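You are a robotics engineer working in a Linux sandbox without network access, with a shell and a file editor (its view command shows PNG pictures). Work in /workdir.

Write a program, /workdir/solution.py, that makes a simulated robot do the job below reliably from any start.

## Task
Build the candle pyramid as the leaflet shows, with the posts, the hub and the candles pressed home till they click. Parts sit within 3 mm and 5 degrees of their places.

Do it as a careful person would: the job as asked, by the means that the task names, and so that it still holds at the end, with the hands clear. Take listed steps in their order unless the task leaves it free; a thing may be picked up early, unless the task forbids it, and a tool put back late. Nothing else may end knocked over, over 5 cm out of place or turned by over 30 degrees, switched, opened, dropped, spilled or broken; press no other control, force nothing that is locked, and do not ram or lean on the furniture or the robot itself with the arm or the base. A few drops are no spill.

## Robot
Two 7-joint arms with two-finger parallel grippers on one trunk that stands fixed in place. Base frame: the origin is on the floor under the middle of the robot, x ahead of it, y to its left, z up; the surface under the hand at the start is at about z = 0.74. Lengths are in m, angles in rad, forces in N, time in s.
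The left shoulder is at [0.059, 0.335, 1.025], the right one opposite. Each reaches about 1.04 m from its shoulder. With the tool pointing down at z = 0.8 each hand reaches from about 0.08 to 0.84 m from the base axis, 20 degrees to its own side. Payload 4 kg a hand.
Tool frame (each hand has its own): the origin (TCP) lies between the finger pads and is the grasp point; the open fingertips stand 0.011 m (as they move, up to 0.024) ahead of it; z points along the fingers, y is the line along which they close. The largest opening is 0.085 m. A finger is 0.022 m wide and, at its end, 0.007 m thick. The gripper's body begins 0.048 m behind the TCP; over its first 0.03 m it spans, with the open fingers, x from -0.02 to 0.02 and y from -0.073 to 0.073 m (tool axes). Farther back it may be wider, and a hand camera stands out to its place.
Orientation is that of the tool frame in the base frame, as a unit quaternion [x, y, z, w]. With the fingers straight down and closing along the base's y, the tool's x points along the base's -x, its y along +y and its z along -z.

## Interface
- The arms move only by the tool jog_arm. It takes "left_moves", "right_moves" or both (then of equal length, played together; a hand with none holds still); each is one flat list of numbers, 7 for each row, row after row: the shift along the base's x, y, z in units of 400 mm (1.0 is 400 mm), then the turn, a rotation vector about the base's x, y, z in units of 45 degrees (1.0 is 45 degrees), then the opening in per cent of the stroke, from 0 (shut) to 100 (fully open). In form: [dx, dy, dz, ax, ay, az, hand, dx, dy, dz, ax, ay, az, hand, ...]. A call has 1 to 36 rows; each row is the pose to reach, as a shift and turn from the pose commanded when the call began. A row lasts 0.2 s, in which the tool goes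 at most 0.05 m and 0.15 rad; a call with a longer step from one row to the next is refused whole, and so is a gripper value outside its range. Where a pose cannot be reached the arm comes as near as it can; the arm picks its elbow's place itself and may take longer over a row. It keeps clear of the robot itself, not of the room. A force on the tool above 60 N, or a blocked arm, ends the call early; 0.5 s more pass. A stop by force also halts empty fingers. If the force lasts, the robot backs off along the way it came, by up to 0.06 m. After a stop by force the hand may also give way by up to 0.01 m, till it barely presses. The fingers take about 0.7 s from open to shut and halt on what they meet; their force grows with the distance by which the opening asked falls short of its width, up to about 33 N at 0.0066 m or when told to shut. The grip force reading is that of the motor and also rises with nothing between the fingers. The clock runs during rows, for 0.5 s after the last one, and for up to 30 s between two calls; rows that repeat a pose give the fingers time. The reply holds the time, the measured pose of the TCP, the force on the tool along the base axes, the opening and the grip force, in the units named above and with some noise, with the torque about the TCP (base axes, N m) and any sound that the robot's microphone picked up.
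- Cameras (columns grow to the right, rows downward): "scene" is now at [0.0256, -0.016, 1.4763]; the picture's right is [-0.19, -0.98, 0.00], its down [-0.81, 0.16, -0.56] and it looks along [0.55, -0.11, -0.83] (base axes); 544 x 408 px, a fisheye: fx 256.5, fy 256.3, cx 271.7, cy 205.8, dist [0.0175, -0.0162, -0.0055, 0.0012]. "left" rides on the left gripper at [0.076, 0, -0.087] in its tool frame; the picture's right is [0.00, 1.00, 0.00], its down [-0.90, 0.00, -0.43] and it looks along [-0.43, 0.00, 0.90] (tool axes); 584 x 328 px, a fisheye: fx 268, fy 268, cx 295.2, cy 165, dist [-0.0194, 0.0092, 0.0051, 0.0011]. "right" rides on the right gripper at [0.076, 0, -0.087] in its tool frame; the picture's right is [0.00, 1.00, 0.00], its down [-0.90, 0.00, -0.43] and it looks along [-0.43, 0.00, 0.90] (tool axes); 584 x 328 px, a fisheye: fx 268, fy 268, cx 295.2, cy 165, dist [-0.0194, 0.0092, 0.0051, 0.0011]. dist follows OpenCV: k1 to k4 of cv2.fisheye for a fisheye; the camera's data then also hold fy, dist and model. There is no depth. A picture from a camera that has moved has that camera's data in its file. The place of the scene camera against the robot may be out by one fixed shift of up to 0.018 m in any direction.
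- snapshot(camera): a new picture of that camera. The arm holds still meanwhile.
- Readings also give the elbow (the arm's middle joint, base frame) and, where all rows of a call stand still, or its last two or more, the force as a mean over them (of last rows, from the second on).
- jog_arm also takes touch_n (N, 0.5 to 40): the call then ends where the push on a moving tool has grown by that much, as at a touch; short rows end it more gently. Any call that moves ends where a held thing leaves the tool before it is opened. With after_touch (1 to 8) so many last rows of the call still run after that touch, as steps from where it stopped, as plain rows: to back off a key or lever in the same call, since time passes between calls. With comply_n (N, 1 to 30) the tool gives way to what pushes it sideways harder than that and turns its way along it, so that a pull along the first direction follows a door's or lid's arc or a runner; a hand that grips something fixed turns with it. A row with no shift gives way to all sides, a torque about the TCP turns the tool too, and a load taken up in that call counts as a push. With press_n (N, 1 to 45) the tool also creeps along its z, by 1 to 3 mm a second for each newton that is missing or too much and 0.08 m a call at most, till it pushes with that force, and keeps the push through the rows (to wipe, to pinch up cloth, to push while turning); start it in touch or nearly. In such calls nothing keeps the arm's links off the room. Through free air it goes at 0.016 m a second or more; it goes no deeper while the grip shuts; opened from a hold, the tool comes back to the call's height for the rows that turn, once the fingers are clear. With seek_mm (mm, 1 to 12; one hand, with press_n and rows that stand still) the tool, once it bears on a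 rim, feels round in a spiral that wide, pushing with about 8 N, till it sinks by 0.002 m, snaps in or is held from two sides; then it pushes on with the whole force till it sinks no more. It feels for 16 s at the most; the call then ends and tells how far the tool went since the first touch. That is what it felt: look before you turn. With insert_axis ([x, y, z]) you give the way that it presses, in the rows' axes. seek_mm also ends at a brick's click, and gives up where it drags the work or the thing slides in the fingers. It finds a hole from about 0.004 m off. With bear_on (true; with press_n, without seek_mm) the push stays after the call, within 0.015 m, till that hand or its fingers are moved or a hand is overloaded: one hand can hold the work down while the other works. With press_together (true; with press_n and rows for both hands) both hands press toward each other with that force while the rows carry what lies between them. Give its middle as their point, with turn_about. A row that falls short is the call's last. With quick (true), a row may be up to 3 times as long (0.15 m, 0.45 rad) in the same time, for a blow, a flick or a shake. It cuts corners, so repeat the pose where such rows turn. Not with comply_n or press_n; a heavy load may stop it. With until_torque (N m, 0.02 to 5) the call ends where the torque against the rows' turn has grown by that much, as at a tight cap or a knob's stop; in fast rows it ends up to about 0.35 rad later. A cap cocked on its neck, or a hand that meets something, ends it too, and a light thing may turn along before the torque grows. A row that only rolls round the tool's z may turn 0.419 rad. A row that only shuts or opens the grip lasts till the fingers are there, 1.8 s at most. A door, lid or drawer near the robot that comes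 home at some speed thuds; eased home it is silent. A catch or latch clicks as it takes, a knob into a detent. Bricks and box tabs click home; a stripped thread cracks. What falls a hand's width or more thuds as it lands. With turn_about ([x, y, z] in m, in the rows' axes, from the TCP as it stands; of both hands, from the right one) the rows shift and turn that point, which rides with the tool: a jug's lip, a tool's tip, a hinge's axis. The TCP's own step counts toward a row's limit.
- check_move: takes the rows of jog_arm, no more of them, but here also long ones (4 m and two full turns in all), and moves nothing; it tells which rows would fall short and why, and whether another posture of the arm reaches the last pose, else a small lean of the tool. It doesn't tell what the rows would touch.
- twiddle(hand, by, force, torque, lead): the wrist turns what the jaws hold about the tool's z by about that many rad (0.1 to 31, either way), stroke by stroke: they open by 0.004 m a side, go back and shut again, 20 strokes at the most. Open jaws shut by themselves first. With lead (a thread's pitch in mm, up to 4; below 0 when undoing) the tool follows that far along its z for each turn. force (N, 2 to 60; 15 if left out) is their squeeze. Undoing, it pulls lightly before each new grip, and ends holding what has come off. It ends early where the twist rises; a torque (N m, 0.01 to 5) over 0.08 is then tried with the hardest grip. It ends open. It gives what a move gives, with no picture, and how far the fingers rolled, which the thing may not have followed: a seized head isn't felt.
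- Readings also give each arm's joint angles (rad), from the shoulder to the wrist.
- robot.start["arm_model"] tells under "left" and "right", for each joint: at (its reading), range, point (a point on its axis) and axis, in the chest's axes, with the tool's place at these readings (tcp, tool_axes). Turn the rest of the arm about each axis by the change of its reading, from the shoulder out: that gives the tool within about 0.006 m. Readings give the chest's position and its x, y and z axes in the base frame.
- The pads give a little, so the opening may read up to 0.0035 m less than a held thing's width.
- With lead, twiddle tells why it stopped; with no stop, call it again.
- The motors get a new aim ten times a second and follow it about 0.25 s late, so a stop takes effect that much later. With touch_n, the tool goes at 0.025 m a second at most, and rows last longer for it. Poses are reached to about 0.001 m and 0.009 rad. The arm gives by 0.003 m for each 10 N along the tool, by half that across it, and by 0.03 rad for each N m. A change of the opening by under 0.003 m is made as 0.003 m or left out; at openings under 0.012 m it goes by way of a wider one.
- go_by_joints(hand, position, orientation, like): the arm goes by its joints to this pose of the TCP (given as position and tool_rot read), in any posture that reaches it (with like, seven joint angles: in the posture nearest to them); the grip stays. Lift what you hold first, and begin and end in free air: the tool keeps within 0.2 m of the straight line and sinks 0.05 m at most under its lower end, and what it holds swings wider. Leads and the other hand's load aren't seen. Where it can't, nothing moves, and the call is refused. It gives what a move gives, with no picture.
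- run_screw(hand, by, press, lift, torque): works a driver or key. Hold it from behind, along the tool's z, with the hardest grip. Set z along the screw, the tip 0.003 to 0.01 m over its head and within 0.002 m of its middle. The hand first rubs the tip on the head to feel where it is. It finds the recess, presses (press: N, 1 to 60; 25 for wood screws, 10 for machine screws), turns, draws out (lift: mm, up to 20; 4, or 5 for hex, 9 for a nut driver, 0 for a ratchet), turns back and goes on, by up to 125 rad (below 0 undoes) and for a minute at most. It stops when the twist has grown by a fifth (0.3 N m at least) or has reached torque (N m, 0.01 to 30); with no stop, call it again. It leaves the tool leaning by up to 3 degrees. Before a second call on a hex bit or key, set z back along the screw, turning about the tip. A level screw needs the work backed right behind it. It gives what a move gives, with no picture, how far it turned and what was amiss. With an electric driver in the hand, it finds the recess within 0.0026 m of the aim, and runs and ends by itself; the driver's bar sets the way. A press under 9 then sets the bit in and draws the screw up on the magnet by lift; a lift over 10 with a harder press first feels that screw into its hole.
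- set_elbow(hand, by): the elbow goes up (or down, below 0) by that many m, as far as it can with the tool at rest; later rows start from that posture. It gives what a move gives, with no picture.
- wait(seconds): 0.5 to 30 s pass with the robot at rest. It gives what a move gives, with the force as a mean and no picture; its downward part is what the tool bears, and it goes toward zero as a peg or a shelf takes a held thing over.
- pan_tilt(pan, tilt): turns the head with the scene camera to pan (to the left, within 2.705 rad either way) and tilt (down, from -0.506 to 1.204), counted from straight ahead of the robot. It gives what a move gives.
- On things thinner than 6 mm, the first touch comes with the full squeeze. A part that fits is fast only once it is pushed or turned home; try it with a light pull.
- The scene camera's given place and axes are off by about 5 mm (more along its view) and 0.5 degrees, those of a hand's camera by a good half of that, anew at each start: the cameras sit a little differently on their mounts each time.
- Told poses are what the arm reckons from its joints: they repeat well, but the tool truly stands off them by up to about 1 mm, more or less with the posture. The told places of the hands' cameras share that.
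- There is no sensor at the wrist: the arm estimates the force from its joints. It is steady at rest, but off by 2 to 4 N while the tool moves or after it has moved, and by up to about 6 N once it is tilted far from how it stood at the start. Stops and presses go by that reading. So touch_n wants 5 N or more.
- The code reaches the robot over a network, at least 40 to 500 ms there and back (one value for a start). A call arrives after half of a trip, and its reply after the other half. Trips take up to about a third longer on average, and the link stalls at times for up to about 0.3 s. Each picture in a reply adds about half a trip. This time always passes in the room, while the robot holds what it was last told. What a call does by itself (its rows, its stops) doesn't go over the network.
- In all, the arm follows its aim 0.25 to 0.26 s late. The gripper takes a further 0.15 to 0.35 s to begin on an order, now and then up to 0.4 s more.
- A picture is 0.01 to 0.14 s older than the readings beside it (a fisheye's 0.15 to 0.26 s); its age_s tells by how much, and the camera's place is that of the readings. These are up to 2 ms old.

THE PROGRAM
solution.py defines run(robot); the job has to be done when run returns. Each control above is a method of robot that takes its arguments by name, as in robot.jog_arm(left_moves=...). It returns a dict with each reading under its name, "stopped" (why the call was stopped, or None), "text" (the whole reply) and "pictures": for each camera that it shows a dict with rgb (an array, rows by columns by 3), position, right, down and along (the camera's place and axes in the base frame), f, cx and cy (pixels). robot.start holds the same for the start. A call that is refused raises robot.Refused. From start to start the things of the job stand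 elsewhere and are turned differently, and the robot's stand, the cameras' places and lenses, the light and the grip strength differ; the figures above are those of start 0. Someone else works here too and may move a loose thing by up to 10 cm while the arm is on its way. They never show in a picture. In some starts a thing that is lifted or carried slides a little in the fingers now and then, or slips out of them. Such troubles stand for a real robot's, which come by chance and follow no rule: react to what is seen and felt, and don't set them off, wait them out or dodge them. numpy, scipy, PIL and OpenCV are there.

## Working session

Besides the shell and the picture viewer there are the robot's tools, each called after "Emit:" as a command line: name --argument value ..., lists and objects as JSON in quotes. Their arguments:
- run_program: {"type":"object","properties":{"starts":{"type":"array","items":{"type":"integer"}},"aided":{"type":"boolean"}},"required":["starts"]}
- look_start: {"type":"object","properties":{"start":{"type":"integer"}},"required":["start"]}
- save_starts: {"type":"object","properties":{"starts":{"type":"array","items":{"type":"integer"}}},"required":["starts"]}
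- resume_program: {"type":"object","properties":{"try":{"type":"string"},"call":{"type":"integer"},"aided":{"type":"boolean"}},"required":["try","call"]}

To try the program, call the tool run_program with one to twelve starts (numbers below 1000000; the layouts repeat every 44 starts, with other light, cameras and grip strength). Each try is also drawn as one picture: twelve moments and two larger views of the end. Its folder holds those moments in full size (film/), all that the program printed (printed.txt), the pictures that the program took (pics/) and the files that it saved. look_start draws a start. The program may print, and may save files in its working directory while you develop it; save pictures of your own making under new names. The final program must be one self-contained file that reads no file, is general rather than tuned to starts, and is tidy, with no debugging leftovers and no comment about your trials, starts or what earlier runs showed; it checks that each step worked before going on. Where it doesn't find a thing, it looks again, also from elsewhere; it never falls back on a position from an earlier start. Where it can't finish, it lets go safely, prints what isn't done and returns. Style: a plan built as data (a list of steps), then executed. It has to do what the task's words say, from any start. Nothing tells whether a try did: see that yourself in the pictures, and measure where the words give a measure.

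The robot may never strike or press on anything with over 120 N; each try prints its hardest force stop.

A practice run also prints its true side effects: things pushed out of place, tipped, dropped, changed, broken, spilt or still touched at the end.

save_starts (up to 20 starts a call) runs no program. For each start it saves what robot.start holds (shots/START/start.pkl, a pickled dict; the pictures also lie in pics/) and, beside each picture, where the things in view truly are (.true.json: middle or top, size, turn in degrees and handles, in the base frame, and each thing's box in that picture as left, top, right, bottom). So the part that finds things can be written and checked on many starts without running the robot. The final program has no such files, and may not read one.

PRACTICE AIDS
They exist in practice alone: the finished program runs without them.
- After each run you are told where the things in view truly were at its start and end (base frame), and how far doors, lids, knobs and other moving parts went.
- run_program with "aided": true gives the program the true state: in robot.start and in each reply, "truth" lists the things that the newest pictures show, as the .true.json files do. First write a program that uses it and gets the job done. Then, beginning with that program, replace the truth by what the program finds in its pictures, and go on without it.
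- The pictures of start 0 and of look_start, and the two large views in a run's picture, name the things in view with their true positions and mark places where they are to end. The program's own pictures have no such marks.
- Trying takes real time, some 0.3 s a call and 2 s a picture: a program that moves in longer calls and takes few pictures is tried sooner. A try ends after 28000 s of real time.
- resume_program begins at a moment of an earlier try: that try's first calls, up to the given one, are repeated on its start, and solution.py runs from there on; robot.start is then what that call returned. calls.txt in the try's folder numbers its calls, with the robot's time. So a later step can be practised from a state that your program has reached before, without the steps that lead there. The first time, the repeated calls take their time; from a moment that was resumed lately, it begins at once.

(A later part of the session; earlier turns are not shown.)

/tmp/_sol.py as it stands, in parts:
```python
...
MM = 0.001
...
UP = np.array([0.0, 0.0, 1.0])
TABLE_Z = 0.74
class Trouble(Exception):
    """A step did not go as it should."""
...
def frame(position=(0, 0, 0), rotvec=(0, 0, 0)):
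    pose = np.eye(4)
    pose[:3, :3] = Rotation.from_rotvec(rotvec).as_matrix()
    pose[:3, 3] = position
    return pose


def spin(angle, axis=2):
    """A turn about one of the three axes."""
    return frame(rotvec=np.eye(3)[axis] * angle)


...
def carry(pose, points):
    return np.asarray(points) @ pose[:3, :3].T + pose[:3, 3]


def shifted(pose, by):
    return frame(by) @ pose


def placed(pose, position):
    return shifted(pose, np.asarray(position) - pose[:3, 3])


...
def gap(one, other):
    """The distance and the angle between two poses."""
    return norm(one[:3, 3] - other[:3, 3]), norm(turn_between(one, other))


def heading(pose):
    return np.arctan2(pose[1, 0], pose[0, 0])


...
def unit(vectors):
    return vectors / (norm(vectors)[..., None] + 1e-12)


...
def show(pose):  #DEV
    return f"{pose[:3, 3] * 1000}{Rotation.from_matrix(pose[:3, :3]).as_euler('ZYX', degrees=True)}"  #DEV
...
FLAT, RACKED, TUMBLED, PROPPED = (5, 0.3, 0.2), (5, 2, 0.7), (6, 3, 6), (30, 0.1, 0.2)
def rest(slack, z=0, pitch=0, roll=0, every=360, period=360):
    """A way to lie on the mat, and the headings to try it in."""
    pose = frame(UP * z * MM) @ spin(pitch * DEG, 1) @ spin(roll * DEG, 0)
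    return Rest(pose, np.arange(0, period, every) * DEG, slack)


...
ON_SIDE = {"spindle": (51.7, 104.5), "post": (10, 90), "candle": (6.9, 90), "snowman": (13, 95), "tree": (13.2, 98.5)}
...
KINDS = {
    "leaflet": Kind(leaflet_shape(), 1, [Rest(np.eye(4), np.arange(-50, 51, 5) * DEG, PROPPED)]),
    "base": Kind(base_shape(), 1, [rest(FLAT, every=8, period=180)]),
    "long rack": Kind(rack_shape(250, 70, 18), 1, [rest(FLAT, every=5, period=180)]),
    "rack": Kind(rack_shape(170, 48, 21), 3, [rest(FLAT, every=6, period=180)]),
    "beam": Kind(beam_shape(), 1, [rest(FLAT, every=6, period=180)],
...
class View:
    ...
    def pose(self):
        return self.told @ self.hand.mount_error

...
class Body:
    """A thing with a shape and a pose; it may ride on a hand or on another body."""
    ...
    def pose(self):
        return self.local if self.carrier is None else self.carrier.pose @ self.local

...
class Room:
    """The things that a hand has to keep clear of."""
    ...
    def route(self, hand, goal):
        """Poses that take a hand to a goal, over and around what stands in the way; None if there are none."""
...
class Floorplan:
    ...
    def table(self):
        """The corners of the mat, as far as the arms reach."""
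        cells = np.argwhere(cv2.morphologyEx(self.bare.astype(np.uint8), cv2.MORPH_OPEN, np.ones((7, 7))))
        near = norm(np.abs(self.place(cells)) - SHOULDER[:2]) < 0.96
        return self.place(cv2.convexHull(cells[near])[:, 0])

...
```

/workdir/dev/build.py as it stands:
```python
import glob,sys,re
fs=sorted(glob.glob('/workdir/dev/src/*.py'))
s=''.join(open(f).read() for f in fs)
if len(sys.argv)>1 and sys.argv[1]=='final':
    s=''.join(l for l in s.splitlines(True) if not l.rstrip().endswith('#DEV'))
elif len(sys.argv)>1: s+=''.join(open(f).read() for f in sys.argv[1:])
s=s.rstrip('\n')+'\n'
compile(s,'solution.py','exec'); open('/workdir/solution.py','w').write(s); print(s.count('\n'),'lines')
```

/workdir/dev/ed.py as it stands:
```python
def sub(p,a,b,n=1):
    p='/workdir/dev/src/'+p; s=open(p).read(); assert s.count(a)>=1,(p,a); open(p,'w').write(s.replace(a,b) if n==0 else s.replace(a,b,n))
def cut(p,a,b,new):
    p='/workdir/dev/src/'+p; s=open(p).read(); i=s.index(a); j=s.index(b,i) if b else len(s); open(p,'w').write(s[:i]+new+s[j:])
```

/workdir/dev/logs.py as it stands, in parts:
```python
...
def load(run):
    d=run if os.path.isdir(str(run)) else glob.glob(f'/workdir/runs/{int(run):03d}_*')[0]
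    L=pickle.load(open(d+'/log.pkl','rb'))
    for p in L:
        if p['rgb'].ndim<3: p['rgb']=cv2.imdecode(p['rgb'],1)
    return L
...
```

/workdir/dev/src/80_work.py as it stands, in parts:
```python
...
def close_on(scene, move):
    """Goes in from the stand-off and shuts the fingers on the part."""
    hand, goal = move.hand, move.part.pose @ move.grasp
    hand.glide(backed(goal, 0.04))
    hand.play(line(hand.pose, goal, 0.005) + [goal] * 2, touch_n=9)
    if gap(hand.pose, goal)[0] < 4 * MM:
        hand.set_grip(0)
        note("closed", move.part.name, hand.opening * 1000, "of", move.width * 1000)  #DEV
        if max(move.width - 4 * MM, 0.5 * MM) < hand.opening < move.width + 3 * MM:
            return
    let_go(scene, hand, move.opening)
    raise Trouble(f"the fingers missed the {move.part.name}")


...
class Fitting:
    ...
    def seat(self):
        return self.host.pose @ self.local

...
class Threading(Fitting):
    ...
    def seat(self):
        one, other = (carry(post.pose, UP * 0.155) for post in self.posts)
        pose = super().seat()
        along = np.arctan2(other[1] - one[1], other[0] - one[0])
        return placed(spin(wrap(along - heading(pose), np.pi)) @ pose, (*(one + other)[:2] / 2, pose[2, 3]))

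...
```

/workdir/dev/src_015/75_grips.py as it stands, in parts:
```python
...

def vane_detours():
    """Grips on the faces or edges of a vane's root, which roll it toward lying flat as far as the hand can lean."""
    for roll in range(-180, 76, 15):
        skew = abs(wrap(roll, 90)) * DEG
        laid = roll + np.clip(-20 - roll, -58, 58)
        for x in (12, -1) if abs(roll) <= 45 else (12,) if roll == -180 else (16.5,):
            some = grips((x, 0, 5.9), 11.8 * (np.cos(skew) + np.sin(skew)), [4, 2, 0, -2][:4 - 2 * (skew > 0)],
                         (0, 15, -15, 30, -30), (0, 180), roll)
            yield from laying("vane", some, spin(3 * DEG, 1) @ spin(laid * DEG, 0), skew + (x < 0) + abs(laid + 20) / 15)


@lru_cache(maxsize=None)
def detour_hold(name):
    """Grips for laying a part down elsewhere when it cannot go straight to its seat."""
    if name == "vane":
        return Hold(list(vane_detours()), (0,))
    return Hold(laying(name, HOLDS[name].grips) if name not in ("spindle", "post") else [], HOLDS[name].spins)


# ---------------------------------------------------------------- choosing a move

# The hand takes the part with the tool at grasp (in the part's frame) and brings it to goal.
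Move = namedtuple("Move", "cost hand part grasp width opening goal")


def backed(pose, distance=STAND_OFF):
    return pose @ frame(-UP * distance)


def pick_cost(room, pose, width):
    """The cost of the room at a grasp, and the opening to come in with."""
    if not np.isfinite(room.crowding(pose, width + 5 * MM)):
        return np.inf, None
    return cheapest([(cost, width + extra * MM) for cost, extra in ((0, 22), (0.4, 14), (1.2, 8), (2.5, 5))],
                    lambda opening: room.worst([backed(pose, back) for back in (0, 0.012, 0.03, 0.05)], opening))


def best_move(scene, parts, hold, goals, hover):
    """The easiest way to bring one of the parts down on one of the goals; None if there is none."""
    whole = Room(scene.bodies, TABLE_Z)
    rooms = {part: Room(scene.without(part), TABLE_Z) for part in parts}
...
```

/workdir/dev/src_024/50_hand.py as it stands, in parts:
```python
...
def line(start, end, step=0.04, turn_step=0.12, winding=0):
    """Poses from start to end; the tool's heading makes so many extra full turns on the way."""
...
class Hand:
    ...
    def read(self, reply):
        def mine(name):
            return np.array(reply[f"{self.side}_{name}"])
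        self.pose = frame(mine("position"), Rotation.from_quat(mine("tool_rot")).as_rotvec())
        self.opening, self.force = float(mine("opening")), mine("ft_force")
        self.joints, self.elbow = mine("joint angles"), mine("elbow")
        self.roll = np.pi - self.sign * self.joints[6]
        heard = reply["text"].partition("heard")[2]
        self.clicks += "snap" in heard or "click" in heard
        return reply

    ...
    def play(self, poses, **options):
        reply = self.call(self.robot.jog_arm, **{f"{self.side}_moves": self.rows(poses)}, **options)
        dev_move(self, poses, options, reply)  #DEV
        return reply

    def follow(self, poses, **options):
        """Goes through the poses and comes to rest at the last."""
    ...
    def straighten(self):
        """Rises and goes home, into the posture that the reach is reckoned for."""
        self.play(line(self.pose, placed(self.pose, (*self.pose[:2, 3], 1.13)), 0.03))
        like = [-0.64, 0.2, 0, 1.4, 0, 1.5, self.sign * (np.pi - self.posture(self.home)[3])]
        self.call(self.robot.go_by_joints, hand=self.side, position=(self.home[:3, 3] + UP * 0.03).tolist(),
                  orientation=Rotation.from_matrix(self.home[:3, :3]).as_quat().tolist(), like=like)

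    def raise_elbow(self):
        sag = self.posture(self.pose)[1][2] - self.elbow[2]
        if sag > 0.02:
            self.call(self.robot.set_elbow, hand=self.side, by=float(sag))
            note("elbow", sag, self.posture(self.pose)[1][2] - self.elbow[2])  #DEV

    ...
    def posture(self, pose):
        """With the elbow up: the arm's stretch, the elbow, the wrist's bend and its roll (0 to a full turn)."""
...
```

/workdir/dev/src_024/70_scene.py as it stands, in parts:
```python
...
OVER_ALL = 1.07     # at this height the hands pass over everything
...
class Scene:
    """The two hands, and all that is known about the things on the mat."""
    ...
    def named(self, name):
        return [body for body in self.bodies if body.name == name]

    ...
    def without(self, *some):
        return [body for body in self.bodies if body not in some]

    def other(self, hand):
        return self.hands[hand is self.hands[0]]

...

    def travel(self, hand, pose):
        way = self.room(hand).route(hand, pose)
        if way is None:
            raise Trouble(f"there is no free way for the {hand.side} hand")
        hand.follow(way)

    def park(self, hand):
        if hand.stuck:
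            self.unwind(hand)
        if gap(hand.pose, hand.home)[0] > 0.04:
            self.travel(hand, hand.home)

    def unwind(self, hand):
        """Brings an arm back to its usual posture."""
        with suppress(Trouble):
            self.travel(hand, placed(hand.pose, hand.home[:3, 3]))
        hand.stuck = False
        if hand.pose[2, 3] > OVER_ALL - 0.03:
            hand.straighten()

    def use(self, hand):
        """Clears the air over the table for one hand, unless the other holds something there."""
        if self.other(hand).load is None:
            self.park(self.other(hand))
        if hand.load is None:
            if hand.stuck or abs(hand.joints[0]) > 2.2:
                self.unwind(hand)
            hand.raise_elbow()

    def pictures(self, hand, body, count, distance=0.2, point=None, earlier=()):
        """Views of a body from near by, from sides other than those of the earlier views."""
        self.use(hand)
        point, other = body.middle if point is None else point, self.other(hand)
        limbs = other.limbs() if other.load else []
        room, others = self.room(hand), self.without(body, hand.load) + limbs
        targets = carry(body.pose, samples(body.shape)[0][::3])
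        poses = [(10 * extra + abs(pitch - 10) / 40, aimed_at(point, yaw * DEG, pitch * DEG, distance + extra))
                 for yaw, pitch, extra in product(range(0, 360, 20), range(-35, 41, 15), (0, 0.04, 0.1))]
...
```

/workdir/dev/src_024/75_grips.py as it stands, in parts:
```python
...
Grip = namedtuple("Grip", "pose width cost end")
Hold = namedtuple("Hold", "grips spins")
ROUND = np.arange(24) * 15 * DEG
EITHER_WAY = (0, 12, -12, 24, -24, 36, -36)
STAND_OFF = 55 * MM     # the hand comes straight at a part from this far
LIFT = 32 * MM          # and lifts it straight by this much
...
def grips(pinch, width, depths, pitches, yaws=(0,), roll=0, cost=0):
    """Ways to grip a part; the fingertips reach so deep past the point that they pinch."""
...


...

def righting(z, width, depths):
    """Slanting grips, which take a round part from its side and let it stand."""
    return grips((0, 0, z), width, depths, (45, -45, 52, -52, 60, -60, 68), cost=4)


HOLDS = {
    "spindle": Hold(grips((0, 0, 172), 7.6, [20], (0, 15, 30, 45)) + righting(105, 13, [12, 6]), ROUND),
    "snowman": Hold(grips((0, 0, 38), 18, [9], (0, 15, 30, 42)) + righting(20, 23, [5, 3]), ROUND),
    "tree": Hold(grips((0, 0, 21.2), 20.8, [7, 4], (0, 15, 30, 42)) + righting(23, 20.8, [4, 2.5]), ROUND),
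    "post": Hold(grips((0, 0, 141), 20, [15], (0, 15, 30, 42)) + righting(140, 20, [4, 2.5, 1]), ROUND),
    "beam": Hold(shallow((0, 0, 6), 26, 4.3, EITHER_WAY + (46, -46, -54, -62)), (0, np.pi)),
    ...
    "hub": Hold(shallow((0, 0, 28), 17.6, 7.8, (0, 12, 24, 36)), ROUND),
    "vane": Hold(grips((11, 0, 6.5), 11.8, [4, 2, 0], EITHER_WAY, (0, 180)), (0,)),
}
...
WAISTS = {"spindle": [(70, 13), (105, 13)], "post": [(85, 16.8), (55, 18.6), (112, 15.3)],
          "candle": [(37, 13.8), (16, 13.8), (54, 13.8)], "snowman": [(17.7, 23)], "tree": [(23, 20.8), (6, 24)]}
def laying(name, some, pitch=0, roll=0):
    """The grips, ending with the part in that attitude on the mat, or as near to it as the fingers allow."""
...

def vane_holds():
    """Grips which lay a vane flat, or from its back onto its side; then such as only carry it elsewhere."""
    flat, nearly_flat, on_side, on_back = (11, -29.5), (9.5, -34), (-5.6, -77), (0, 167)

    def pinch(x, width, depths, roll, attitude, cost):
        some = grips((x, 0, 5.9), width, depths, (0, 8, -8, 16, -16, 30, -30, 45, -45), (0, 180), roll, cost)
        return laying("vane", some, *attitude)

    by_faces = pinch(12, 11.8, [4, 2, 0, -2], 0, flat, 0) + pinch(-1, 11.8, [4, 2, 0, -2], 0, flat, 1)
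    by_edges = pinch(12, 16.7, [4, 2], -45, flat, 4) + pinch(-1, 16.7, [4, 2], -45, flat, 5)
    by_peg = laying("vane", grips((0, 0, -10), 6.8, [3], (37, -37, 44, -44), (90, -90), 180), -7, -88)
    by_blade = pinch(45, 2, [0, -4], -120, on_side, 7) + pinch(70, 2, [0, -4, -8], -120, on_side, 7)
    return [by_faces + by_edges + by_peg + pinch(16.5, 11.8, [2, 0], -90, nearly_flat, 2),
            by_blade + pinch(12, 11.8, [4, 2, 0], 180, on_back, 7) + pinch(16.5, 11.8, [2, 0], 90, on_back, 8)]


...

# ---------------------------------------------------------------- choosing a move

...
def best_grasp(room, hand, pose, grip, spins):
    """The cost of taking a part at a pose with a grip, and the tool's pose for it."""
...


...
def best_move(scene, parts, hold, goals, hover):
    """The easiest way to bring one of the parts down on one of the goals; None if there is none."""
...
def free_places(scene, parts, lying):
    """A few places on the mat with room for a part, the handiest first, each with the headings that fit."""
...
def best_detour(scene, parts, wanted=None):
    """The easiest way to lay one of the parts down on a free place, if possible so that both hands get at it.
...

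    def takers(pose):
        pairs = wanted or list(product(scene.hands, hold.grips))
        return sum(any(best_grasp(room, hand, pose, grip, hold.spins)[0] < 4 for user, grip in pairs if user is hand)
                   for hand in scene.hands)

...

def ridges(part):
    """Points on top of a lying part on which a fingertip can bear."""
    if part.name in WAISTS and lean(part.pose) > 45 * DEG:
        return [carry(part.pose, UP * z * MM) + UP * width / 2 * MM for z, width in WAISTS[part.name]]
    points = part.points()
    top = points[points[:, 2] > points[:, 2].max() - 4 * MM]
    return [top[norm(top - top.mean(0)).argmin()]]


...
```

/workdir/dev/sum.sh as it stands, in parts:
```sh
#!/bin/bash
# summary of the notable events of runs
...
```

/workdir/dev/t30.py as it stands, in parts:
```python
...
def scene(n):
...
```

```bash
cd /workdir/dev; cat > e1.py <<'E'
from ed import *
# 1 wrist flip
sub('50_hand.py','''        self.roll = np.pi - self.sign * self.joints[6]
''','''        self.flipped = self.joints[5] < -0.2    # the wrist is bent the other way round
        self.roll = self.posture(self.pose)[3] if self.flipped else np.pi - self.sign * self.joints[6]
''')
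sub('50_hand.py','''        """Rises and goes home, into the posture that the reach is reckoned for."""
        self.play(line(self.pose, placed(self.pose, (*self.pose[:2, 3], 1.13)), 0.03))
''','''        """Goes home from high in the air, into the posture that the reach is reckoned for."""
        self.play(line(self.pose, placed(self.pose, (*self.pose[:2, 3], 1.13)), 0.03))
        self.stuck = False
''')
cut('70_scene.py','    def travel(self','    def pictures(','''    def travel(self, hand, pose):
        if hand.stuck or hand.flipped:
            self.unwind(hand)
        way = self.room(hand).route(hand, pose)
        if way is None:
            raise Trouble(f"there is no free way for the {hand.side} hand")
        hand.follow(way)

    def park(self, hand):
        if gap(hand.pose, hand.home)[0] > 0.04:
            self.travel(hand, hand.home)

    def unwind(self, hand):
        """Brings an arm back to its usual posture, by way of a place high over the table."""
        room, inward = self.room(hand), unit((hand.shoulder - hand.pose[:3, 3]) * (1, 1, 0))
        for level_out, distance in product((0, 0.5), (0, 0.08, 0.2)):
            tilt = frame(rotvec=level_out * np.cross(UP, hand.pose[:3, 2]))
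            high = placed(tilt @ hand.pose, (*(hand.pose[:3, 3] + inward * distance)[:2], OVER_ALL + 0.03))
            if hand.pose[2, 3] < OVER_ALL and (way := room.route(hand, high)):
                with suppress(Trouble):
                    hand.follow(way)
        hand.stuck = False
        if hand.pose[2, 3] > OVER_ALL - 0.07:
            hand.straighten()

    def use(self, hand):
        """Clears the air over the table for one hand, unless the other holds something there."""
        if self.other(hand).load is None:
            self.park(self.other(hand))
        if hand.load is None:
            if hand.stuck or hand.flipped or abs(hand.joints[0]) > 2.2:
                self.unwind(hand)
            hand.raise_elbow()

''')
# 2 vane grips
sub('75_grips.py','''def righting(''','''def by_root(x, z, width, depths, pitches, roll=0, cost=0):
    """Grips on the root of a vane; fingers that lean over its blade stand farther from that."""
    return [grip for pitch, (yaw, sign) in product(pitches, ((0, -1), (180, 1)))
            for grip in grips((x - max(sign * pitch, 0) / 8, 0, z), width, depths, [pitch], [yaw], roll, cost)]


def righting(''')
sub('75_grips.py','Hold(grips((11, 0, 6.5), 11.8, [4, 2, 0], EITHER_WAY, (0, 180)), (0,))','Hold(by_root(11, 6.5, 11.8, [4, 2, 0], EITHER_WAY), (0,))')
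sub('80_work.py','move.width + 3 * MM:','move.width + 1.5 * MM:')
# 3 lots
cut('75_grips.py','def vane_holds','# ---------------------------------------------------------------- choosing','''def vane_detours():
    """A vane is laid flat, or from its back onto its side, or else only carried elsewhere."""
    flat, nearly_flat, on_side, on_back = (11, -29.5), (9.5, -34), (-5.6, -77), (0, 167)
    pitches = (0, 8, -8, 16, -16, 30, -30, 45, -45)

    def pinch(x, width, depths, roll, cost):
        return grips((x, 0, 5.9), width, depths, pitches, (0, 180), roll, cost)

    by_faces = by_root(12, 5.9, 11.8, [4, 2, 0, -2], pitches) + pinch(-1, 11.8, [4, 2, 0, -2], 0, 1)
    by_edges = by_root(12, 5.9, 16.7, [4, 2], pitches, -45, 4) + pinch(-1, 16.7, [4, 2], -45, 5)
    by_peg = grips((0, 0, -10), 6.8, [3], (37, -37, 44, -44), (90, -90), 180)
    by_blade = pinch(45, 2, [0, -4], -120, 7) + pinch(70, 2, [0, -4, -8], -120, 7)
    from_below = by_root(12, 5.9, 11.8, [4, 2, 0], pitches, 180, 7) + pinch(16.5, 11.8, [2, 0], 90, 8)
    flatten = (laying("vane", by_faces + by_edges, *flat) + laying("vane", by_peg, -7, -88)
               + laying("vane", pinch(16.5, 11.8, [2, 0], -90, 2), *nearly_flat))
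    tip_over = laying("vane", by_blade, *on_side)
    poses = [way.pose for way in KINDS["vane"].rests]
    return [Detour(flatten, poses[0], HOLDS["vane"].grips), Detour(tip_over, poses[1], flatten),
            Detour(laying("vane", from_below, *on_back), poses[2], flatten + tip_over)]


@lru_cache(maxsize=None)
def detours(name):
    """The ways to lay down a part that cannot go straight to its seat."""
    if name == "vane":
        return vane_detours()
    ways, upright, usual = [], np.eye(4), HOLDS[name].grips
    if name not in ("spindle", "post"):
        ways.append(Detour(laying(name, usual), upright, usual))
    if name in WAISTS:
        some = [grip for (z, width), (sign, yaw) in product(WAISTS[name], ((1, 0), (-1, 180)))
                for grip in grips((0, 0, z), width, [8, 5, 2], sign * np.array([90, 75, 105, 60, 120]), [yaw])]
        ways.append(Detour(laying(name, some, ON_SIDE[name][1]), rest(FLAT, *ON_SIDE[name]).pose, usual))
    if name == "beam":
        some = [grip for x in (0, 35, -35) for grip in grips((x, 0, 6), 12, [2], EITHER_WAY, (0, 180), 90, abs(x) / 20)]
        ways.append(Detour(laying(name, some, roll=35), upright, usual))
    if name == "hub":
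        some = grips((0, 0, 9), 75.2, [2], [-110, -125], [180]) + grips((0, 0, 9), 75.2, [2], [110, 125])
        ways.append(Detour(laying(name, some, 55), upright, usual))
    return ways


''')
sub('75_grips.py','''Hold = namedtuple("Hold", "grips spins")
''','''Hold = namedtuple("Hold", "grips spins")
# Grips that lay a part on the mat, how it then lies, and the grips with which it is taken from there.
Detour = namedtuple("Detour", "grips lying then")
''')
cut('75_grips.py','    def takers(pose)','def ridges','''    def takers(pose, then):
        pairs = wanted or list(product(scene.hands, then))
        return sum(any(best_grasp(room, hand, pose, grip, hold.spins)[0] < 4 for user, grip in pairs if user is hand)
                   for hand in scene.hands)

    for some, lying, then in detours(parts[0].name):
        if any(np.isfinite(best_grasp(Room(scene.without(part), TABLE_Z), hand, part.pose, grip, hold.spins)[0])
               for part, hand, grip in product(parts, scene.hands, some)):
            lying = shifted(lying, -carry(lying, parts[0].shape.middle) * (1, 1, 0))
            places = list(free_places(scene, parts, lying))
            count = lru_cache(None)(lambda i, j: takers(places[i][j] @ lying, then))
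            for least, (i, goals) in product((2, 1), enumerate(places)):
                goals = [goal for j, goal in enumerate(goals) if count(i, j) >= least]
                if move := goals and best_move(scene, parts, Hold(some, hold.spins), goals, LIFT):
                    return move
    return None


''')
E
python3 e1.py; cat lib.py; cat det.py; cat > t58.py <<'E'
from logs import *
import seats
B,tb=pickle.load(open('scenes/back15.pkl','rb'))
s=Scene(seats.R0); s.bodies=[Body(a,KINDS[a].shape,b) for a,b in B]; s.floor=TABLE_Z; s.table=tb
for h in s.hands: h.pose=h.home; h.roll=h.posture(h.home)[3]
v=[b for b in s.named('vane') if b.pose[2,3]<.8][0]
for k in range(5):
    t=time.time(); m=best_detour(s,[v]); print(show(v.pose), m and (round(m.cost,1),m.hand.side,m.width,show(m.goal)),round(time.time()-t))
    if not m: break
    P=m.goal; K=KINDS['vane']; roll=np.degrees(np.arctan2(P[2,1],P[2,2])); r=(K.rests[0] if -42<roll<25 else K.rests[1] if -132<roll<=-42 else K.rests[2]).pose
    mid=carry(P,v.shape.middle); P=spin(heading(P))@r; v.pose=shifted(P,np.append((mid-carry(P,v.shape.middle))[:2],TABLE_Z))
    if r is K.rests[0].pose: break
E
OMP_NUM_THREADS=1 python3 t58.py
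```

```text
import glob,pickle,sys,time,json,os
_src=''.join(open(f).read() for f in sorted(glob.glob(os.path.dirname(os.path.abspath(__file__))+'/src/*.py')))
open('/tmp/_sol.py','w').write(_src)
exec(compile(_src,'/tmp/_sol.py','exec'))
np.set_printoptions(suppress=True,linewidth=200,precision=2)
if 'colour_chances' not in globals():
    def colour_chances(rgb): return np.full((8,)+rgb.shape[:2],200,np.uint8)
class FakeHand:
    def __init__(s,e=np.zeros(6)): s.mount_error=frame(e[:3],e[3:])
def draw(view,bodies,others=(),scale=4,pad=14,box=None):
    out=[visible_outline(b,view,list(bodies)+list(others)) for b in bodies]
    px=np.vstack([o[1] for o in out]); bd=np.concatenate([o[4] for o in out])
    if box is None:
        if not len(px): return np.zeros((10,10,3),np.uint8)
        lo=np.maximum(px.min(0)-pad,0).astype(int); hi=np.minimum(px.max(0)+pad,view.size).astype(int)
    else: lo,hi=np.array(box[:2]),np.array(box[2:])
    im=cv2.resize((255*(view.rgb[lo[1]:hi[1],lo[0]:hi[0],::-1]/255)**0.8).astype(np.uint8),None,fx=scale,fy=scale,interpolation=cv2.INTER_CUBIC)
    for p,b in zip((px-lo+0.5)*scale-0.5,bd): cv2.circle(im,tuple((p*16).round().astype(int)),14 if scale>2 else 8,(255,0,255) if b else (255,255,0),-1,cv2.LINE_AA,4)
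    return im
def sheet(ims,out,width=1700):
    rows=[[]]
    for a in ims:
        if sum(b.shape[1]+3 for b in rows[-1])+a.shape[1]>width and rows[-1]: rows.append([])
        rows[-1].append(a)
    R=[]
    for r in rows:
        h=max(a.shape[0] for a in r); R.append(np.hstack([np.pad(a,((0,h-a.shape[0]+3),(0,3),(0,0))) for a in r]))
    w=max(a.shape[1] for a in R); cv2.imwrite(out,np.vstack([np.pad(a,((0,0),(0,w-a.shape[1]),(0,0))) for a in R]))
def shapefit(make,params,free,groups,rounds=5,reach=3):
    """groups: list of (body, views, freedom fn). Gauss-Newton on shape parameters and poses."""
    from scipy.spatial import cKDTree
    params=dict(params)
    for it in range(rounds):
        sh=make(**params); alts=[make(**{**params,k:params[k]+0.3}) for k in free]
        n=len(free)+6*len(groups); H=np.zeros((n,n)); g=np.zeros(n); H[:len(free),:len(free)]+=np.eye(len(free))*0.3
        for gi,(b,views,fr) in enumerate(groups):
            b.shape=sh; fit({b:fr(b)},views,reaches=(reach,2)); about,sig=fr(b); o=len(free)+6*gi
            H[o:o+6,o:o+6]+=np.diag(1/sig**2)
            for v in views:
                P,px,nm,col,bd=visible_outline(b,v,[])
                if len(P)<3: continue
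                J=np.zeros((len(P),n)); J[:,o:o+6]=motion_rates(pixel_rates(v,P,px,nm),P,about); ok=np.ones(len(P),bool)
                for k,a in enumerate(alts):
                    P2,px2,nm2,_,_=visible_outline(Body('',a,b.pose),v,[])
                    d,j=cKDTree(np.c_[P2,nm2*0.002]).query(np.c_[P,nm*0.002]); ok&=d<0.0018
                    J[:,k]=((px2[j]-px)*(nm+nm2[j])/2).sum(1)/0.3
                off,mer,_=edge_candidates(v,px,nm,col,bd,reach)
                wd=max(0.7,reach/2*0.7**it); lk=mer*np.exp(-0.5*(off/wd)**2); t=lk.sum(1)+1e-9; w=t/(t+0.15)*ok; r=(lk*off).sum(1)/t
                H+=J.T@(J*w[:,None]); g+=J.T@(w*r)
        d=np.linalg.solve(H,g)
        for k,x in zip(free,d): params[k]+=float(np.clip(x*1.3,-1.5,1.5))
    sd=np.sqrt(np.diag(np.linalg.inv(H)))
    print(', '.join(f'{k}={params[k]:.2f}({s:.2f})' for k,s in zip(free,sd)),'support',[round(g[0].support,2) for g in groups])
    for b,views,fr in groups: b.shape=make(**params); fit({b:fr(b)},views,reaches=(2,2))
    return params
from lib import *
import lib, sim
def load(f):
    B,tb=pickle.load(open(f,'rb')); M=sim.Mock(); sim.M=M; DEV['out']=open('/tmp/x.txt','w'); s=Scene(M); M.scene=s
    for h in s.hands: h.straighten(); h.pose=h.home
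    s.bodies=[Body(a,KINDS[a].shape,b) for a,b,c in B]; s.table=tb; s.floor=TABLE_Z
    for b,(a,_,c) in zip(s.bodies,B):
        if c: b.ride_on(s.named(c)[0])
    return s
def plot(s,extra=(),S=900):
    im=np.full((int(.9*S),int(1.4*S),3),255,np.uint8); P=lambda p:np.c_[(0.7-p[:,1])*S,(1.1-p[:,0])*S].astype(np.int32)
    cv2.polylines(im,[P(s.table)],True,(0,160,0))
    pts=np.vstack([b.points() for b in s.bodies]); pts=pts[np.argsort(pts[:,2])]
    col=cv2.applyColorMap(np.clip((pts[:,2]-.74)/.25*255,0,255).astype(np.uint8)[:,None],cv2.COLORMAP_JET)[:,0]
    for p,c in zip(P(pts),col): cv2.circle(im,tuple(map(int,p)),1,tuple(map(int,c)),-1)
    for e in extra:
        for p in P(e): cv2.circle(im,tuple(map(int,p)),2,(0,0,0),-1)
    return im
if __name__=='__main__':
    ims=[]
    for f in sys.argv[1:]:
        s=load(f); ims.append(plot(s,S=600))
        for v in s.named('vane'):
            if not v.carrier: print(f,show(v.pose))
    sheet(ims,'/workdir/v/a.png')
[503.71 139.69 752.28][ 30.31   0.3  165.86] (np.float64(10.6), 'left', 0.011800000000000001, '[518.7  180.4  752.82][  0.   0. 167.]') 4
[518.7 180.4 752.8][  0.   0. 167.] (np.float64(8.9), 'left', 0.0068, '[600.98 181.79 753.58][180.  -7. -88.]') 1
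[601.06 181.74 746.3 ][180.   -5.6 -77. ] (np.float64(7.7), 'left', 0.011800000000000001, '[595.99 160.38 754.01][150.    9.5 -34. ]') 1
```

```bash
cd /workdir/dev; export OMP_NUM_THREADS=1; (timeout 550 python3 sim2.py vane 0 24 > /tmp/a.txt 2>&1 &) ; timeout 550 python3 sim.py 15 3 > /tmp/b.txt 2>&1; sleep 5; cat /tmp/a.txt /tmp/b.txt
```

```text
0 vane 0 ok 6r [ 0.59 -0.27] 10s
1 vane 1 ok 3r [ 0.65 -0.07] 1s
3 vane 2 ok - D12 - D11 - D7 7r T1 4l [ 0.46 -0.35] 26s
4 vane 3 ok - D7 5r [ 0.44 -0.24] 6s
5 vane 4 ok - drag35 - D10 - D8 - D6 - D6 4r 4r [ 0.6 -0.5] 22s
11 vane 5 ok - D15 - D7 - D7 - D8 3r [ 0.75 -0.22] 14s
14 vane 6 ok - D12 - T3 5l [ 0.68 -0.46] 32s
15 vane 7 ok - D13 - D13 - D8 5r 5r [ 0.68 -0.4 ] 57s
16 vane 8 ok - D10 - D10 - D12 - D7 3r 3r [ 0.41 -0.2 ] 34s
17 vane 9 ok - D10 - D10 - D5 - T2 6l T1 4l [ 0.49 -0.04] 16s
18 vane 10 ok - D9 - D9 - D7 11r T2 9r 9r [ 0.47 -0.25] 33s
15 DETOUR11 sp7l sp7l tr3l tr3l tr5l tr5l sn9r TURN8(spr-60) sn3r sn3r po2l po2l po6l po6l be3l be3l ca2l ca2l ca3l ca3l ca4l ca4l ca5r ca5r hu3l hu3l va3r va3r va6r va6r va6l va- DETOUR3 va- DETOUR3 va7l va- DETOUR7 va- DETOUR7 va- TURN2(val30) va6l va- DETOUR9 va- DETOUR9 va- TURN6(val120) va6l | t=1728 calls=597 pics=193 cpu=144
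3 sp3l sp3l tr3r tr3r tr6l TURN1(spr30) tr3l tr3l sn7r sn7r po2l po2l po4l po4l be2r be2r ca2l ca2l ca2l ca2l ca5r ca5r ca7r ca7r hu1r hu1r va2r va2r va2r va2r va2r va2r va3r va4r va4r va8r | t=1388 calls=483 pics=167 cpu=143
```

```bash
cd /workdir/dev; pkill -f sim2.py; cat /tmp/a.txt | tail -5; python3 build.py; rm -rf src_025; cp -r src src_025; df -h /workdir | tail -1
```

```text
14 vane 6 ok - D12 - T3 5l [ 0.68 -0.46] 32s
15 vane 7 ok - D13 - D13 - D8 5r 5r [ 0.68 -0.4 ] 57s
16 vane 8 ok - D10 - D10 - D12 - D7 3r 3r [ 0.41 -0.2 ] 34s
17 vane 9 ok - D10 - D10 - D5 - T2 6l T1 4l [ 0.49 -0.04] 16s
18 vane 10 ok - D9 - D9 - D7 11r T2 9r 9r [ 0.47 -0.25] 33s
2315 lines
/dev/vda        252G  2.3G   79G   3% /
```

Emit:
run_program --starts '[27,15,25,17]' --aided true

```text
start 27: the program ran to its end; ended at 2554 s after 1000 calls; force stops 0; side effects: none; picture: runs/025_start27/film.png
truly, at the start (base frame, m): pyramid base middle [0.734, -0.007, 0.759], turned -103.0 degrees; stage spindle middle [0.784, 0.232, 0.845], turned -78.0 degrees; snowman middle [0.523, -0.112, 0.771], turned -141.0 degrees; fir tree middle [0.53, 0.393, 0.77], turned -28.0 degrees; fir tree middle [0.514, 0.134, 0.77], turned -156.0 degrees; cross beam middle [0.559, 0.012, 0.746], turned -72.0 degrees; wooden vane middle [0.485, -0.239, 0.747], turned -100.0 degrees; wooden vane middle [0.63, -0.423, 0.747], turned -77.0 degrees; wooden vane middle [0.606, -0.265, 0.747], turned -106.0 degrees; wooden vane middle [0.717, -0.175, 0.764], turned 5.0 degrees; wooden vane middle [0.722, -0.234, 0.764], turned 5.0 degrees; wooden vane middle [0.784, -0.355, 0.747], turned 82.0 degrees; turned post middle [0.751, 0.384, 0.827], turned -78.0 degrees; turned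 post middle [0.763, 0.33, 0.827], turned -78.0 degrees; vane hub middle [0.637, 0.179, 0.758], turned -85.0 degrees; red candle middle [0.639, 0.406, 0.781], turned -81.0 degrees
truly, at the end (base frame, m): pyramid base middle [0.734, -0.006, 0.759], turned -104.0 degrees; stage spindle middle [0.734, -0.006, 0.849], turned -175.0 degrees; snowman middle [0.708, -0.024, 0.805], turned 176.0 degrees; fir tree middle [0.731, 0.025, 0.804], turned 149.0 degrees; cross beam middle [0.733, -0.007, 0.905], turned -104.0 degrees; wooden vane middle [0.485, -0.239, 0.747], turned -100.0 degrees; wooden vane middle [0.63, -0.423, 0.747], turned -77.0 degrees; wooden vane middle [0.606, -0.265, 0.747], turned -106.0 degrees; wooden vane middle [0.717, -0.175, 0.764], turned 5.0 degrees; wooden vane middle [0.722, -0.234, 0.764], turned 5.0 degrees; wooden vane middle [0.784, -0.355, 0.747], turned 82.0 degrees; turned post middle [0.751, 0.06, 0.834], turned -91.0 degrees; turned post middle [0.717, -0.072, 0.834], turned -121.0 degrees; vane hub middle [0.584, 0.192, 0.758], turned -77.0 degrees; red candle middle [0.684, 0.054, 0.803], turned 19.0 degrees; red candle middle [0.661, -0.035, 0.803], turned 16.0 degrees
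Mishap: the right hand did not get there (stopped in row 17 (right hand): the held thing left the tool; the commanded pose is now the measured one)
Mishap: the fingers missed the hub
Mishap: the fingers missed the hub
Mishap: the fingers missed the hub
Mishap: the fingers missed the hub
Mishap: the fingers missed the hub
Mishap: the fingers missed the hub
Mishap: the fingers missed the hub
Mishap: the fingers missed the hub
Stopped: the fingers missed the hub
Not in place: hub, vane, vane, vane, vane, vane, vane

start 15: the program ran to its end; ended at 2454 s after 1036 calls; force stops 2, the hardest at 96 N; side effects: none; picture: runs/025_start15/film.png
truly, at the start (base frame, m): pyramid base middle [0.7, 0.02, 0.759], turned -5.0 degrees; stage spindle middle [0.948, 0.249, 0.841], turned -53.0 degrees; snowman middle [0.539, -0.105, 0.771], turned 103.0 degrees; fir tree middle [0.508, 0.407, 0.77], turned 32.0 degrees; fir tree middle [0.526, 0.335, 0.77], turned -21.0 degrees; cross beam middle [0.501, 0.095, 0.746], turned -92.0 degrees; wooden vane middle [0.587, -0.323, 0.752], turned 111.0 degrees; wooden vane middle [0.476, -0.256, 0.747], turned -96.0 degrees; wooden vane middle [0.544, -0.449, 0.747], turned -113.0 degrees; wooden vane middle [0.791, -0.14, 0.747], turned -26.0 degrees; wooden vane middle [0.809, -0.322, 0.747], turned -104.0 degrees; wooden vane middle [0.69, -0.326, 0.76], turned 27.0 degrees; turned post middle [0.718, 0.404, 0.827], turned -85.0 degrees; turned post middle [0.722, 0.349, 0.827], turned -85.0 degrees; vane hub middle [0.606, 0.182, 0.758], turned 0.0 degrees; red candle middle [0.584, 0.4, 0.781], turned -91.0 degrees
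truly, at the end (base frame, m): pyramid base middle [0.637, 0.078, 0.759], turned 83.0 degrees; stage spindle middle [0.643, 0.078, 0.849], turned 147.0 degrees; snowman middle [0.61, 0.08, 0.807], turned 75.0 degrees; fir tree middle [0.69, -0.029, 0.749], turned -47.0 degrees; fir tree middle [0.657, 0.104, 0.803], turned -174.0 degrees; cross beam middle [0.647, 0.078, 0.905], turned -89.0 degrees; wooden vane middle [0.587, -0.323, 0.752], turned 111.0 degrees; wooden vane middle [0.476, -0.256, 0.747], turned -96.0 degrees; wooden vane middle [0.544, -0.449, 0.747], turned -113.0 degrees; wooden vane middle [0.78, -0.199, 0.747], turned 0.0 degrees; wooden vane middle [0.809, -0.322, 0.747], turned -104.0 degrees; wooden vane middle [0.69, -0.326, 0.76], turned 27.0 degrees; turned post middle [0.629, 0.01, 0.834], turned 73.0 degrees; turned post middle [0.646, 0.145, 0.834], turned 72.0 degrees; vane hub middle [0.607, 0.211, 0.758], turned -6.0 degrees; red candle middle [0.584, 0.4, 0.781], turned -91.0 degrees
Mishap: the fingers missed the beam
Mishap: the beam does not go into its seat
Mishap: the beam does not go into its seat
Mishap: the beam does not go into its seat
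Mishap: the right hand did not get there (out of reach)
Mishap: the left hand did not get there (stopped in row 16 (left hand): the force on the tool passed its limit at 66 N (the readings are from after the stop); the commanded pose is now the measured one)
Mishap: the left hand did not get there (out of reach)
Mishap: no hand gets at the tree
Stopped: no hand gets at the tree
Not in place: tree, tree, snowman, post, post, beam, candle, candle, candle, candle, hub, vane, vane, vane, vane, vane, vane

start 25: the program ran to its end; ended at 2629 s after 946 calls; force stops 0; side effects: none; picture: runs/025_start25/film.png
truly, at the start (base frame, m): pyramid base middle [0.698, -0.037, 0.759], turned 175.0 degrees; stage spindle middle [0.454, 0.102, 0.841], turned -149.0 degrees; snowman middle [0.454, 0.274, 0.771], turned -158.0 degrees; fir tree middle [0.643, 0.271, 0.77], turned -168.0 degrees; fir tree middle [0.521, 0.339, 0.77], turned 3.0 degrees; cross beam middle [0.535, -0.097, 0.746], turned 99.0 degrees; wooden vane middle [0.518, -0.456, 0.747], turned -134.0 degrees; wooden vane middle [0.523, -0.29, 0.764], turned 0.0 degrees; wooden vane middle [0.523, -0.35, 0.764], turned 0.0 degrees; wooden vane middle [0.765, -0.207, 0.748], turned -20.0 degrees; wooden vane middle [0.784, -0.324, 0.764], turned -24.0 degrees; wooden vane middle [0.72, -0.495, 0.747], turned -127.0 degrees; turned post middle [0.739, 0.321, 0.827], turned -96.0 degrees; turned post middle [0.733, 0.266, 0.827], turned -96.0 degrees; vane hub middle [0.588, 0.131, 0.758], turned -95.0 degrees; red candle middle [0.582, 0.352, 0.781], turned -91.0 degrees
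truly, at the end (base frame, m): pyramid base middle [0.699, -0.037, 0.759], turned 175.0 degrees; stage spindle middle [0.699, -0.037, 0.849], turned 30.0 degrees; snowman middle [0.715, -0.01, 0.806], turned -38.0 degrees; fir tree middle [0.715, -0.063, 0.804], turned -167.0 degrees; fir tree middle [0.669, -0.037, 0.804], turned 79.0 degrees; cross beam middle [0.698, -0.038, 0.905], turned -5.0 degrees; wooden vane middle [0.766, -0.054, 0.957], turned -14.0 degrees; wooden vane middle [0.747, 0.013, 0.957], turned 46.0 degrees; wooden vane middle [0.718, -0.104, 0.956], turned -74.0 degrees; wooden vane middle [0.679, 0.029, 0.957], turned 106.0 degrees; wooden vane middle [0.632, -0.021, 0.956], turned 166.0 degrees; wooden vane middle [0.651, -0.087, 0.956], turned -134.0 degrees; turned post middle [0.767, -0.043, 0.834], turned 140.0 degrees; turned post middle [0.631, -0.031, 0.834], turned -130.0 degrees; vane hub middle [0.699, -0.037, 0.956], turned 46.0 degrees; red candle middle [0.75, 0.022, 0.803], turned -58.0 degrees
Mishap: the right hand did not get there (stopped in row 5 (right hand): the held thing left the tool; the commanded pose is now the measured one)

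start 17: the program ran to its end; ended at 2447 s after 956 calls; force stops 0; side effects: none; picture: runs/025_start17/film.png
truly, at the start (base frame, m): pyramid base middle [0.656, 0.022, 0.759], turned -91.0 degrees; stage spindle middle [0.785, 0.477, 0.841], turned -3.0 degrees; snowman middle [0.492, 0.306, 0.771], turned 102.0 degrees; fir tree middle [0.541, 0.254, 0.77], turned 79.0 degrees; fir tree middle [0.887, 0.176, 0.77], turned 64.0 degrees; cross beam middle [0.491, 0.029, 0.746], turned -84.0 degrees; wooden vane middle [0.444, -0.157, 0.753], turned -100.0 degrees; wooden vane middle [0.729, -0.35, 0.747], turned -48.0 degrees; wooden vane middle [0.507, -0.259, 0.764], turned -10.0 degrees; wooden vane middle [0.763, -0.14, 0.747], turned 160.0 degrees; wooden vane middle [0.61, -0.393, 0.747], turned 180.0 degrees; wooden vane middle [0.497, -0.344, 0.747], turned 11.0 degrees; turned post middle [0.685, 0.372, 0.827], turned -86.0 degrees; turned post middle [0.688, 0.317, 0.827], turned -86.0 degrees; vane hub middle [0.498, 0.418, 0.758], turned 49.0 degrees; red candle middle [0.6, 0.398, 0.781], turned -89.0 degrees
truly, at the end (base frame, m): pyramid base middle [0.657, 0.022, 0.759], turned -91.0 degrees; stage spindle middle [0.656, 0.021, 0.849], turned 163.0 degrees; snowman middle [0.626, 0.015, 0.805], turned -4.0 degrees; fir tree middle [0.678, -0.001, 0.804], turned 107.0 degrees; fir tree middle [0.666, 0.052, 0.804], turned -40.0 degrees; cross beam middle [0.656, 0.022, 0.905], turned -91.0 degrees; wooden vane middle [0.585, 0.022, 0.956], turned 178.0 degrees; wooden vane middle [0.622, 0.081, 0.957], turned 118.0 degrees; wooden vane middle [0.618, -0.039, 0.955], turned -122.0 degrees; wooden vane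 middle [0.687, -0.041, 0.957], turned -62.0 degrees; wooden vane middle [0.724, 0.018, 0.957], turned -2.0 degrees; wooden vane middle [0.691, 0.079, 0.958], turned 58.0 degrees; turned post middle [0.658, 0.09, 0.834], turned -102.0 degrees; turned post middle [0.656, -0.046, 0.834], turned -147.0 degrees; vane hub middle [0.655, 0.02, 0.956], turned -2.0 degrees; red candle middle [0.594, -0.023, 0.803], turned 7.0 degrees
Mishap: the left hand did not get there (stopped in row 3 (left hand): the held thing left the tool; the commanded pose is now the measured one)
```

```bash
cd /workdir; dev/sum.sh runs/025_start27 | cut -c1-220 | tail -42; grep -E "closed hub|PLAN hub|examine hub|pre hub|TRUTH hub" runs/025_start27/notes.txt | cut -c1-200 | head -50
```

```text
== runs/025_start27
Mishap: the right hand did not get there (stopped in row 17 (right hand): the held thing left the tool; the commanded pose is now the measured one)
Mishap: the fingers missed the hub
Mishap: the fingers missed the hub
Mishap: the fingers missed the hub
Mishap: the fingers missed the hub
Mishap: the fingers missed the hub
Mishap: the fingers missed the hub
Mishap: the fingers missed the hub
Mishap: the fingers missed the hub
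Stopped: the fingers missed the hub
Not in place: hub, vane, vane, vane, vane, vane, vane
[512|443|90] SECOND tree [ 0.3  0.3 -0.6][-1.4  0.7 -0.1] sup 0.76 0.28 104
[544|467|96] TURN 8.43 spindle right -90.00 of -90.00
[656|529|101]    mv r 24 [ 574.1 -107.8  855.5] err [-155.4  -68.4   -0.3][-0.1 -0.3 -0.1] w 0.00 F [-0.6  0.8  0.9] q [ 0.3  0.6  0.1  1.8 -0.9  0.5 -1.5]  stopped in row 17 (right hand): the held thing left the tool; t
[680|546|103] TROUBLE the right hand did not get there (stopped in row 17 (right hand): the held thing left the tool; the commanded pose is now the measured one)
[735|581|110] TURN 8.27 spindle right -60.00 of -60.00
[879|704|150] SECOND snowman [-0.8 -0.6 -0.2][-0.1  0.5 -0.1] sup 0.73 0.33 125
[1102|884|165] SECOND post [ 0.6 -0.1 -1.5][-0.1  0.9  0. ] sup 0.76 0.58 184
[1400|1125|212] TURN 3.81 beam right -80.00 of -120.00
[1572|1254|227] SECOND candle [ 0.2  0.3 -0.1][ 1.3 -0.6  0. ] sup 0.78 0.53 77
[1604|1279|229] SECOND candle [ 0.  0. -0.][ 0.1 -0.  -0. ] sup 0.77 0.53 77
[1789|1447|258] SECOND candle [-0.2 -0.3  0.3][ 1.2 -0.3 -0. ] sup 0.67 0.48 79
[1828|1481|259] TURN 3.95 beam right 79.60 of 79.60
[1924|1551|264] TROUBLE the fingers missed the hub
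[2005|1601|267] TROUBLE the fingers missed the hub
[2085|1651|271] TROUBLE the fingers missed the hub
[2172|1700|275] TROUBLE the fingers missed the hub
[2299|1765|284] TROUBLE the fingers missed the hub
[2380|1805|289] TROUBLE the fingers missed the hub
[2462|1846|293] TROUBLE the fingers missed the hub
[2544|1888|297] TROUBLE the fingers missed the hub
touches: sp0.2 tr-0. tr4.5 tr4.1 tr0.3 sn4. sn-0.5 po0.9 po11.7 po13.5 po0.6 be0.3 ca9.8 ca3.1 ca1.8 ca9.7 ca9.3 ca10.4 ca10.9 ca11.1 ca12.7 ca10.3 ca2.1 ca1.8
presses: 17 17 17 17 17 17
weak:
[1877|1522|261] PLAN hub 3.35 left [626.3 171.4 785.2][-144.6   36.  -180. ] [726.    4.7 984.8][124.   36.  179.7] 39.60
[1908|1542|263] examine hub ('[-0.2  0.1  1.1][0.4 0.2 0. ]', 0, 0.77, 0.65)
[1908|1542|263] TRUTH hub [ 0.   0.1 -0.2] yaw -85.00 -25 tilt 0 0.39
[1908|1542|263] PLAN hub 3.35 left [632.4 191.  786.4][ 110.5   35.6 -179.9] [726.    4.7 984.8][124.   36.  179.7] 39.60
[1915|1546|264] pre hub [-0.4 -0.1 -0.2][ 0.1  0.1 -0.1] sup 0.82 0.62 270
[1915|1546|264] TRUTH hub [ 0.4  0.3 -0.1] yaw -85.00 -25 tilt 0 0.51
[1921|1549|264] closed hub 0.00 of 17.60
[1991|1592|267] examine hub ('[ 5.1 -4.8 -0.1][-0.1 -0.   0.7]', 0, 0.82, 0.69)
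[1991|1592|267] TRUTH hub [0.4 0.  0.1] yaw -84.00 -24 tilt 0 0.42
[1991|1593|267] PLAN hub 3.35 left [637.  186.1 786.1][ 111.1   35.6 -179.9] [725.9   4.7 985. ][123.4  36.1 179.7] 39.60
[1996|1596|267] pre hub [ 0.1 -0.4 -0.1][ 0.1  0.  -0.1] sup 0.82 0.65 270
[1996|1596|267] TRUTH hub [0.3 0.4 0.2] yaw -84.00 -24 tilt 0 0.51
[2001|1599|267] closed hub 0.00 of 17.60
[2072|1642|271] examine hub ('[ 4.7 -3.7  0.1][-0.1 -0.   2.8]', 0, 0.81, 0.69)
[2072|1642|271] TRUTH hub [0.5 0.  0.2] yaw -81.00 -21 tilt 0 0.41
[2072|1642|271] PLAN hub 3.37 left [641.2 181.9 786. ][ 113.7   35.6 -179.9] [720.6  -6.9 984.2][-175.2   36.2  179.9] 39.60
[2076|1645|271] pre hub [-0.6 -0.6 -0.1][ 0.1  0.  -0.2] sup 0.83 0.63 270
[2076|1645|271] TRUTH hub [1.1 0.6 0.2] yaw -81.00 -21 tilt 0 0.48
[2082|1648|271] closed hub 0.00 of 17.60
[2154|1691|275] examine hub ('[ 3.8 -4.3  0.2][-0.1 -0.2  1.8]', 0, 0.84, 0.75)
[2154|1691|275] TRUTH hub [ 0.3 -0.1  0. ] yaw -80.00 -20 tilt 0 0.31
[2154|1691|275] PLAN hub 3.37 left [644.  176.8 786.1][115.2  35.7 179.9] [725.9   4.8 984.5][123.8  36.  179.7] 39.60
[2164|1696|275] pre hub [-0.1  0.1 -0.2][ 0.1  0.  -0. ] sup 0.84 0.66 270
[2164|1696|275] TRUTH hub [ 0.4 -0.2  0.2] yaw -80.00 -20 tilt 0 0.42
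[2169|1699|275] closed hub 0.00 of 17.60
[2241|1735|279] examine hub
[2263|1747|281] examine hub ('[-84.   47.5  -0. ][-0.4 -0.1 -0.7]', 0, 0.87, 0.76)
[2263|1747|281] TRUTH hub [ 0.4 -0.8  0.2] yaw -80.00 -20 tilt 0 0.02
[2263|1747|282] PLAN hub 3.25 left [560.  224.8 785.8][ 114.6   36.  -180. ] [720.4  -6.8 984.2][-175.    36.2  180. ] 39.60
[2282|1758|284] examine hub ('[ 0.3 -0.   0.2][ 0.  -0.2 -0. ]', 0, 0.86, 0.76)
[2282|1758|284] TRUTH hub [ 0.2 -0.8  0. ] yaw -80.00 -20 tilt 0 0.20
[2282|1758|284] PLAN hub 3.25 left [560.2 224.8 786. ][114.4  36.1 179.8] [720.4  -6.8 984.2][-175.    36.2  180. ] 39.60
[2290|1762|284] pre hub [-0.3 -0.7 -0.1][0.3 0.2 0. ] sup 0.82 0.66 270
[2290|1762|284] TRUTH hub [0.5 0.  0.2] yaw -80.00 -20 tilt 0 0.28
[2295|1764|284] closed hub 0.00 of 17.60
[2363|1798|288] examine hub ('[ 5.  -4.7  0.4][-0.1  0.   1.2]', 0, 0.83, 0.75)
[2363|1798|288] TRUTH hub [ 0.4 -0.3 -0.3] yaw -79.00 -19 tilt 0 0.15
[2363|1798|289] PLAN hub 3.26 left [564.8 219.1 786.4][115.7  35.9 179.9] [720.   -6.9 984.7][-174.6   36.3  180. ] 39.60
[2370|1801|289] pre hub [-0.6 -0.6 -0.2][ 0.1  0.1 -0.1] sup 0.80 0.64 270
[2370|1801|289] TRUTH hub [ 1.   0.4 -0.1] yaw -79.00 -19 tilt 0 0.31
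[2376|1804|289] closed hub 0.00 of 17.60
[2445|1838|293] examine hub ('[ 5.9 -5.   0. ][-0.1 -0.1  2. ]', 0, 0.81, 0.72)
[2445|1838|293] TRUTH hub [ 0.1 -0.6 -0.1] yaw -77.00 -17 tilt 0 0.14
[2445|1838|293] PLAN hub 3.25 left [569.7 213.2 786.2][117.6  35.9 179.9] [726.    4.8 984.8][123.4  36.1 179.7] 39.60
[2452|1841|293] pre hub [-0.5 -0.3 -0.2][ 0.2  0.1 -0. ] sup 0.82 0.64 270
[2452|1841|293] TRUTH hub [ 0.5 -0.2  0.1] yaw -77.00 -17 tilt 0 0.35
[2458|1844|293] closed hub 0.00 of 17.60
[2526|1878|297] examine hub ('[ 4.6 -3.9  0.5][-0.3 -0.2  1.6]', 0, 0.82, 0.74)
[2526|1878|297] TRUTH hub [-0.  -0.5 -0.3] yaw -76.00 -16 tilt 0 0.08
[2526|1878|297] PLAN hub 3.27 left [576.7 210.2 786.4][104.2  35.9 179.9] [726.    4.9 984.5][123.6  36.1 179.7] 39.60
```

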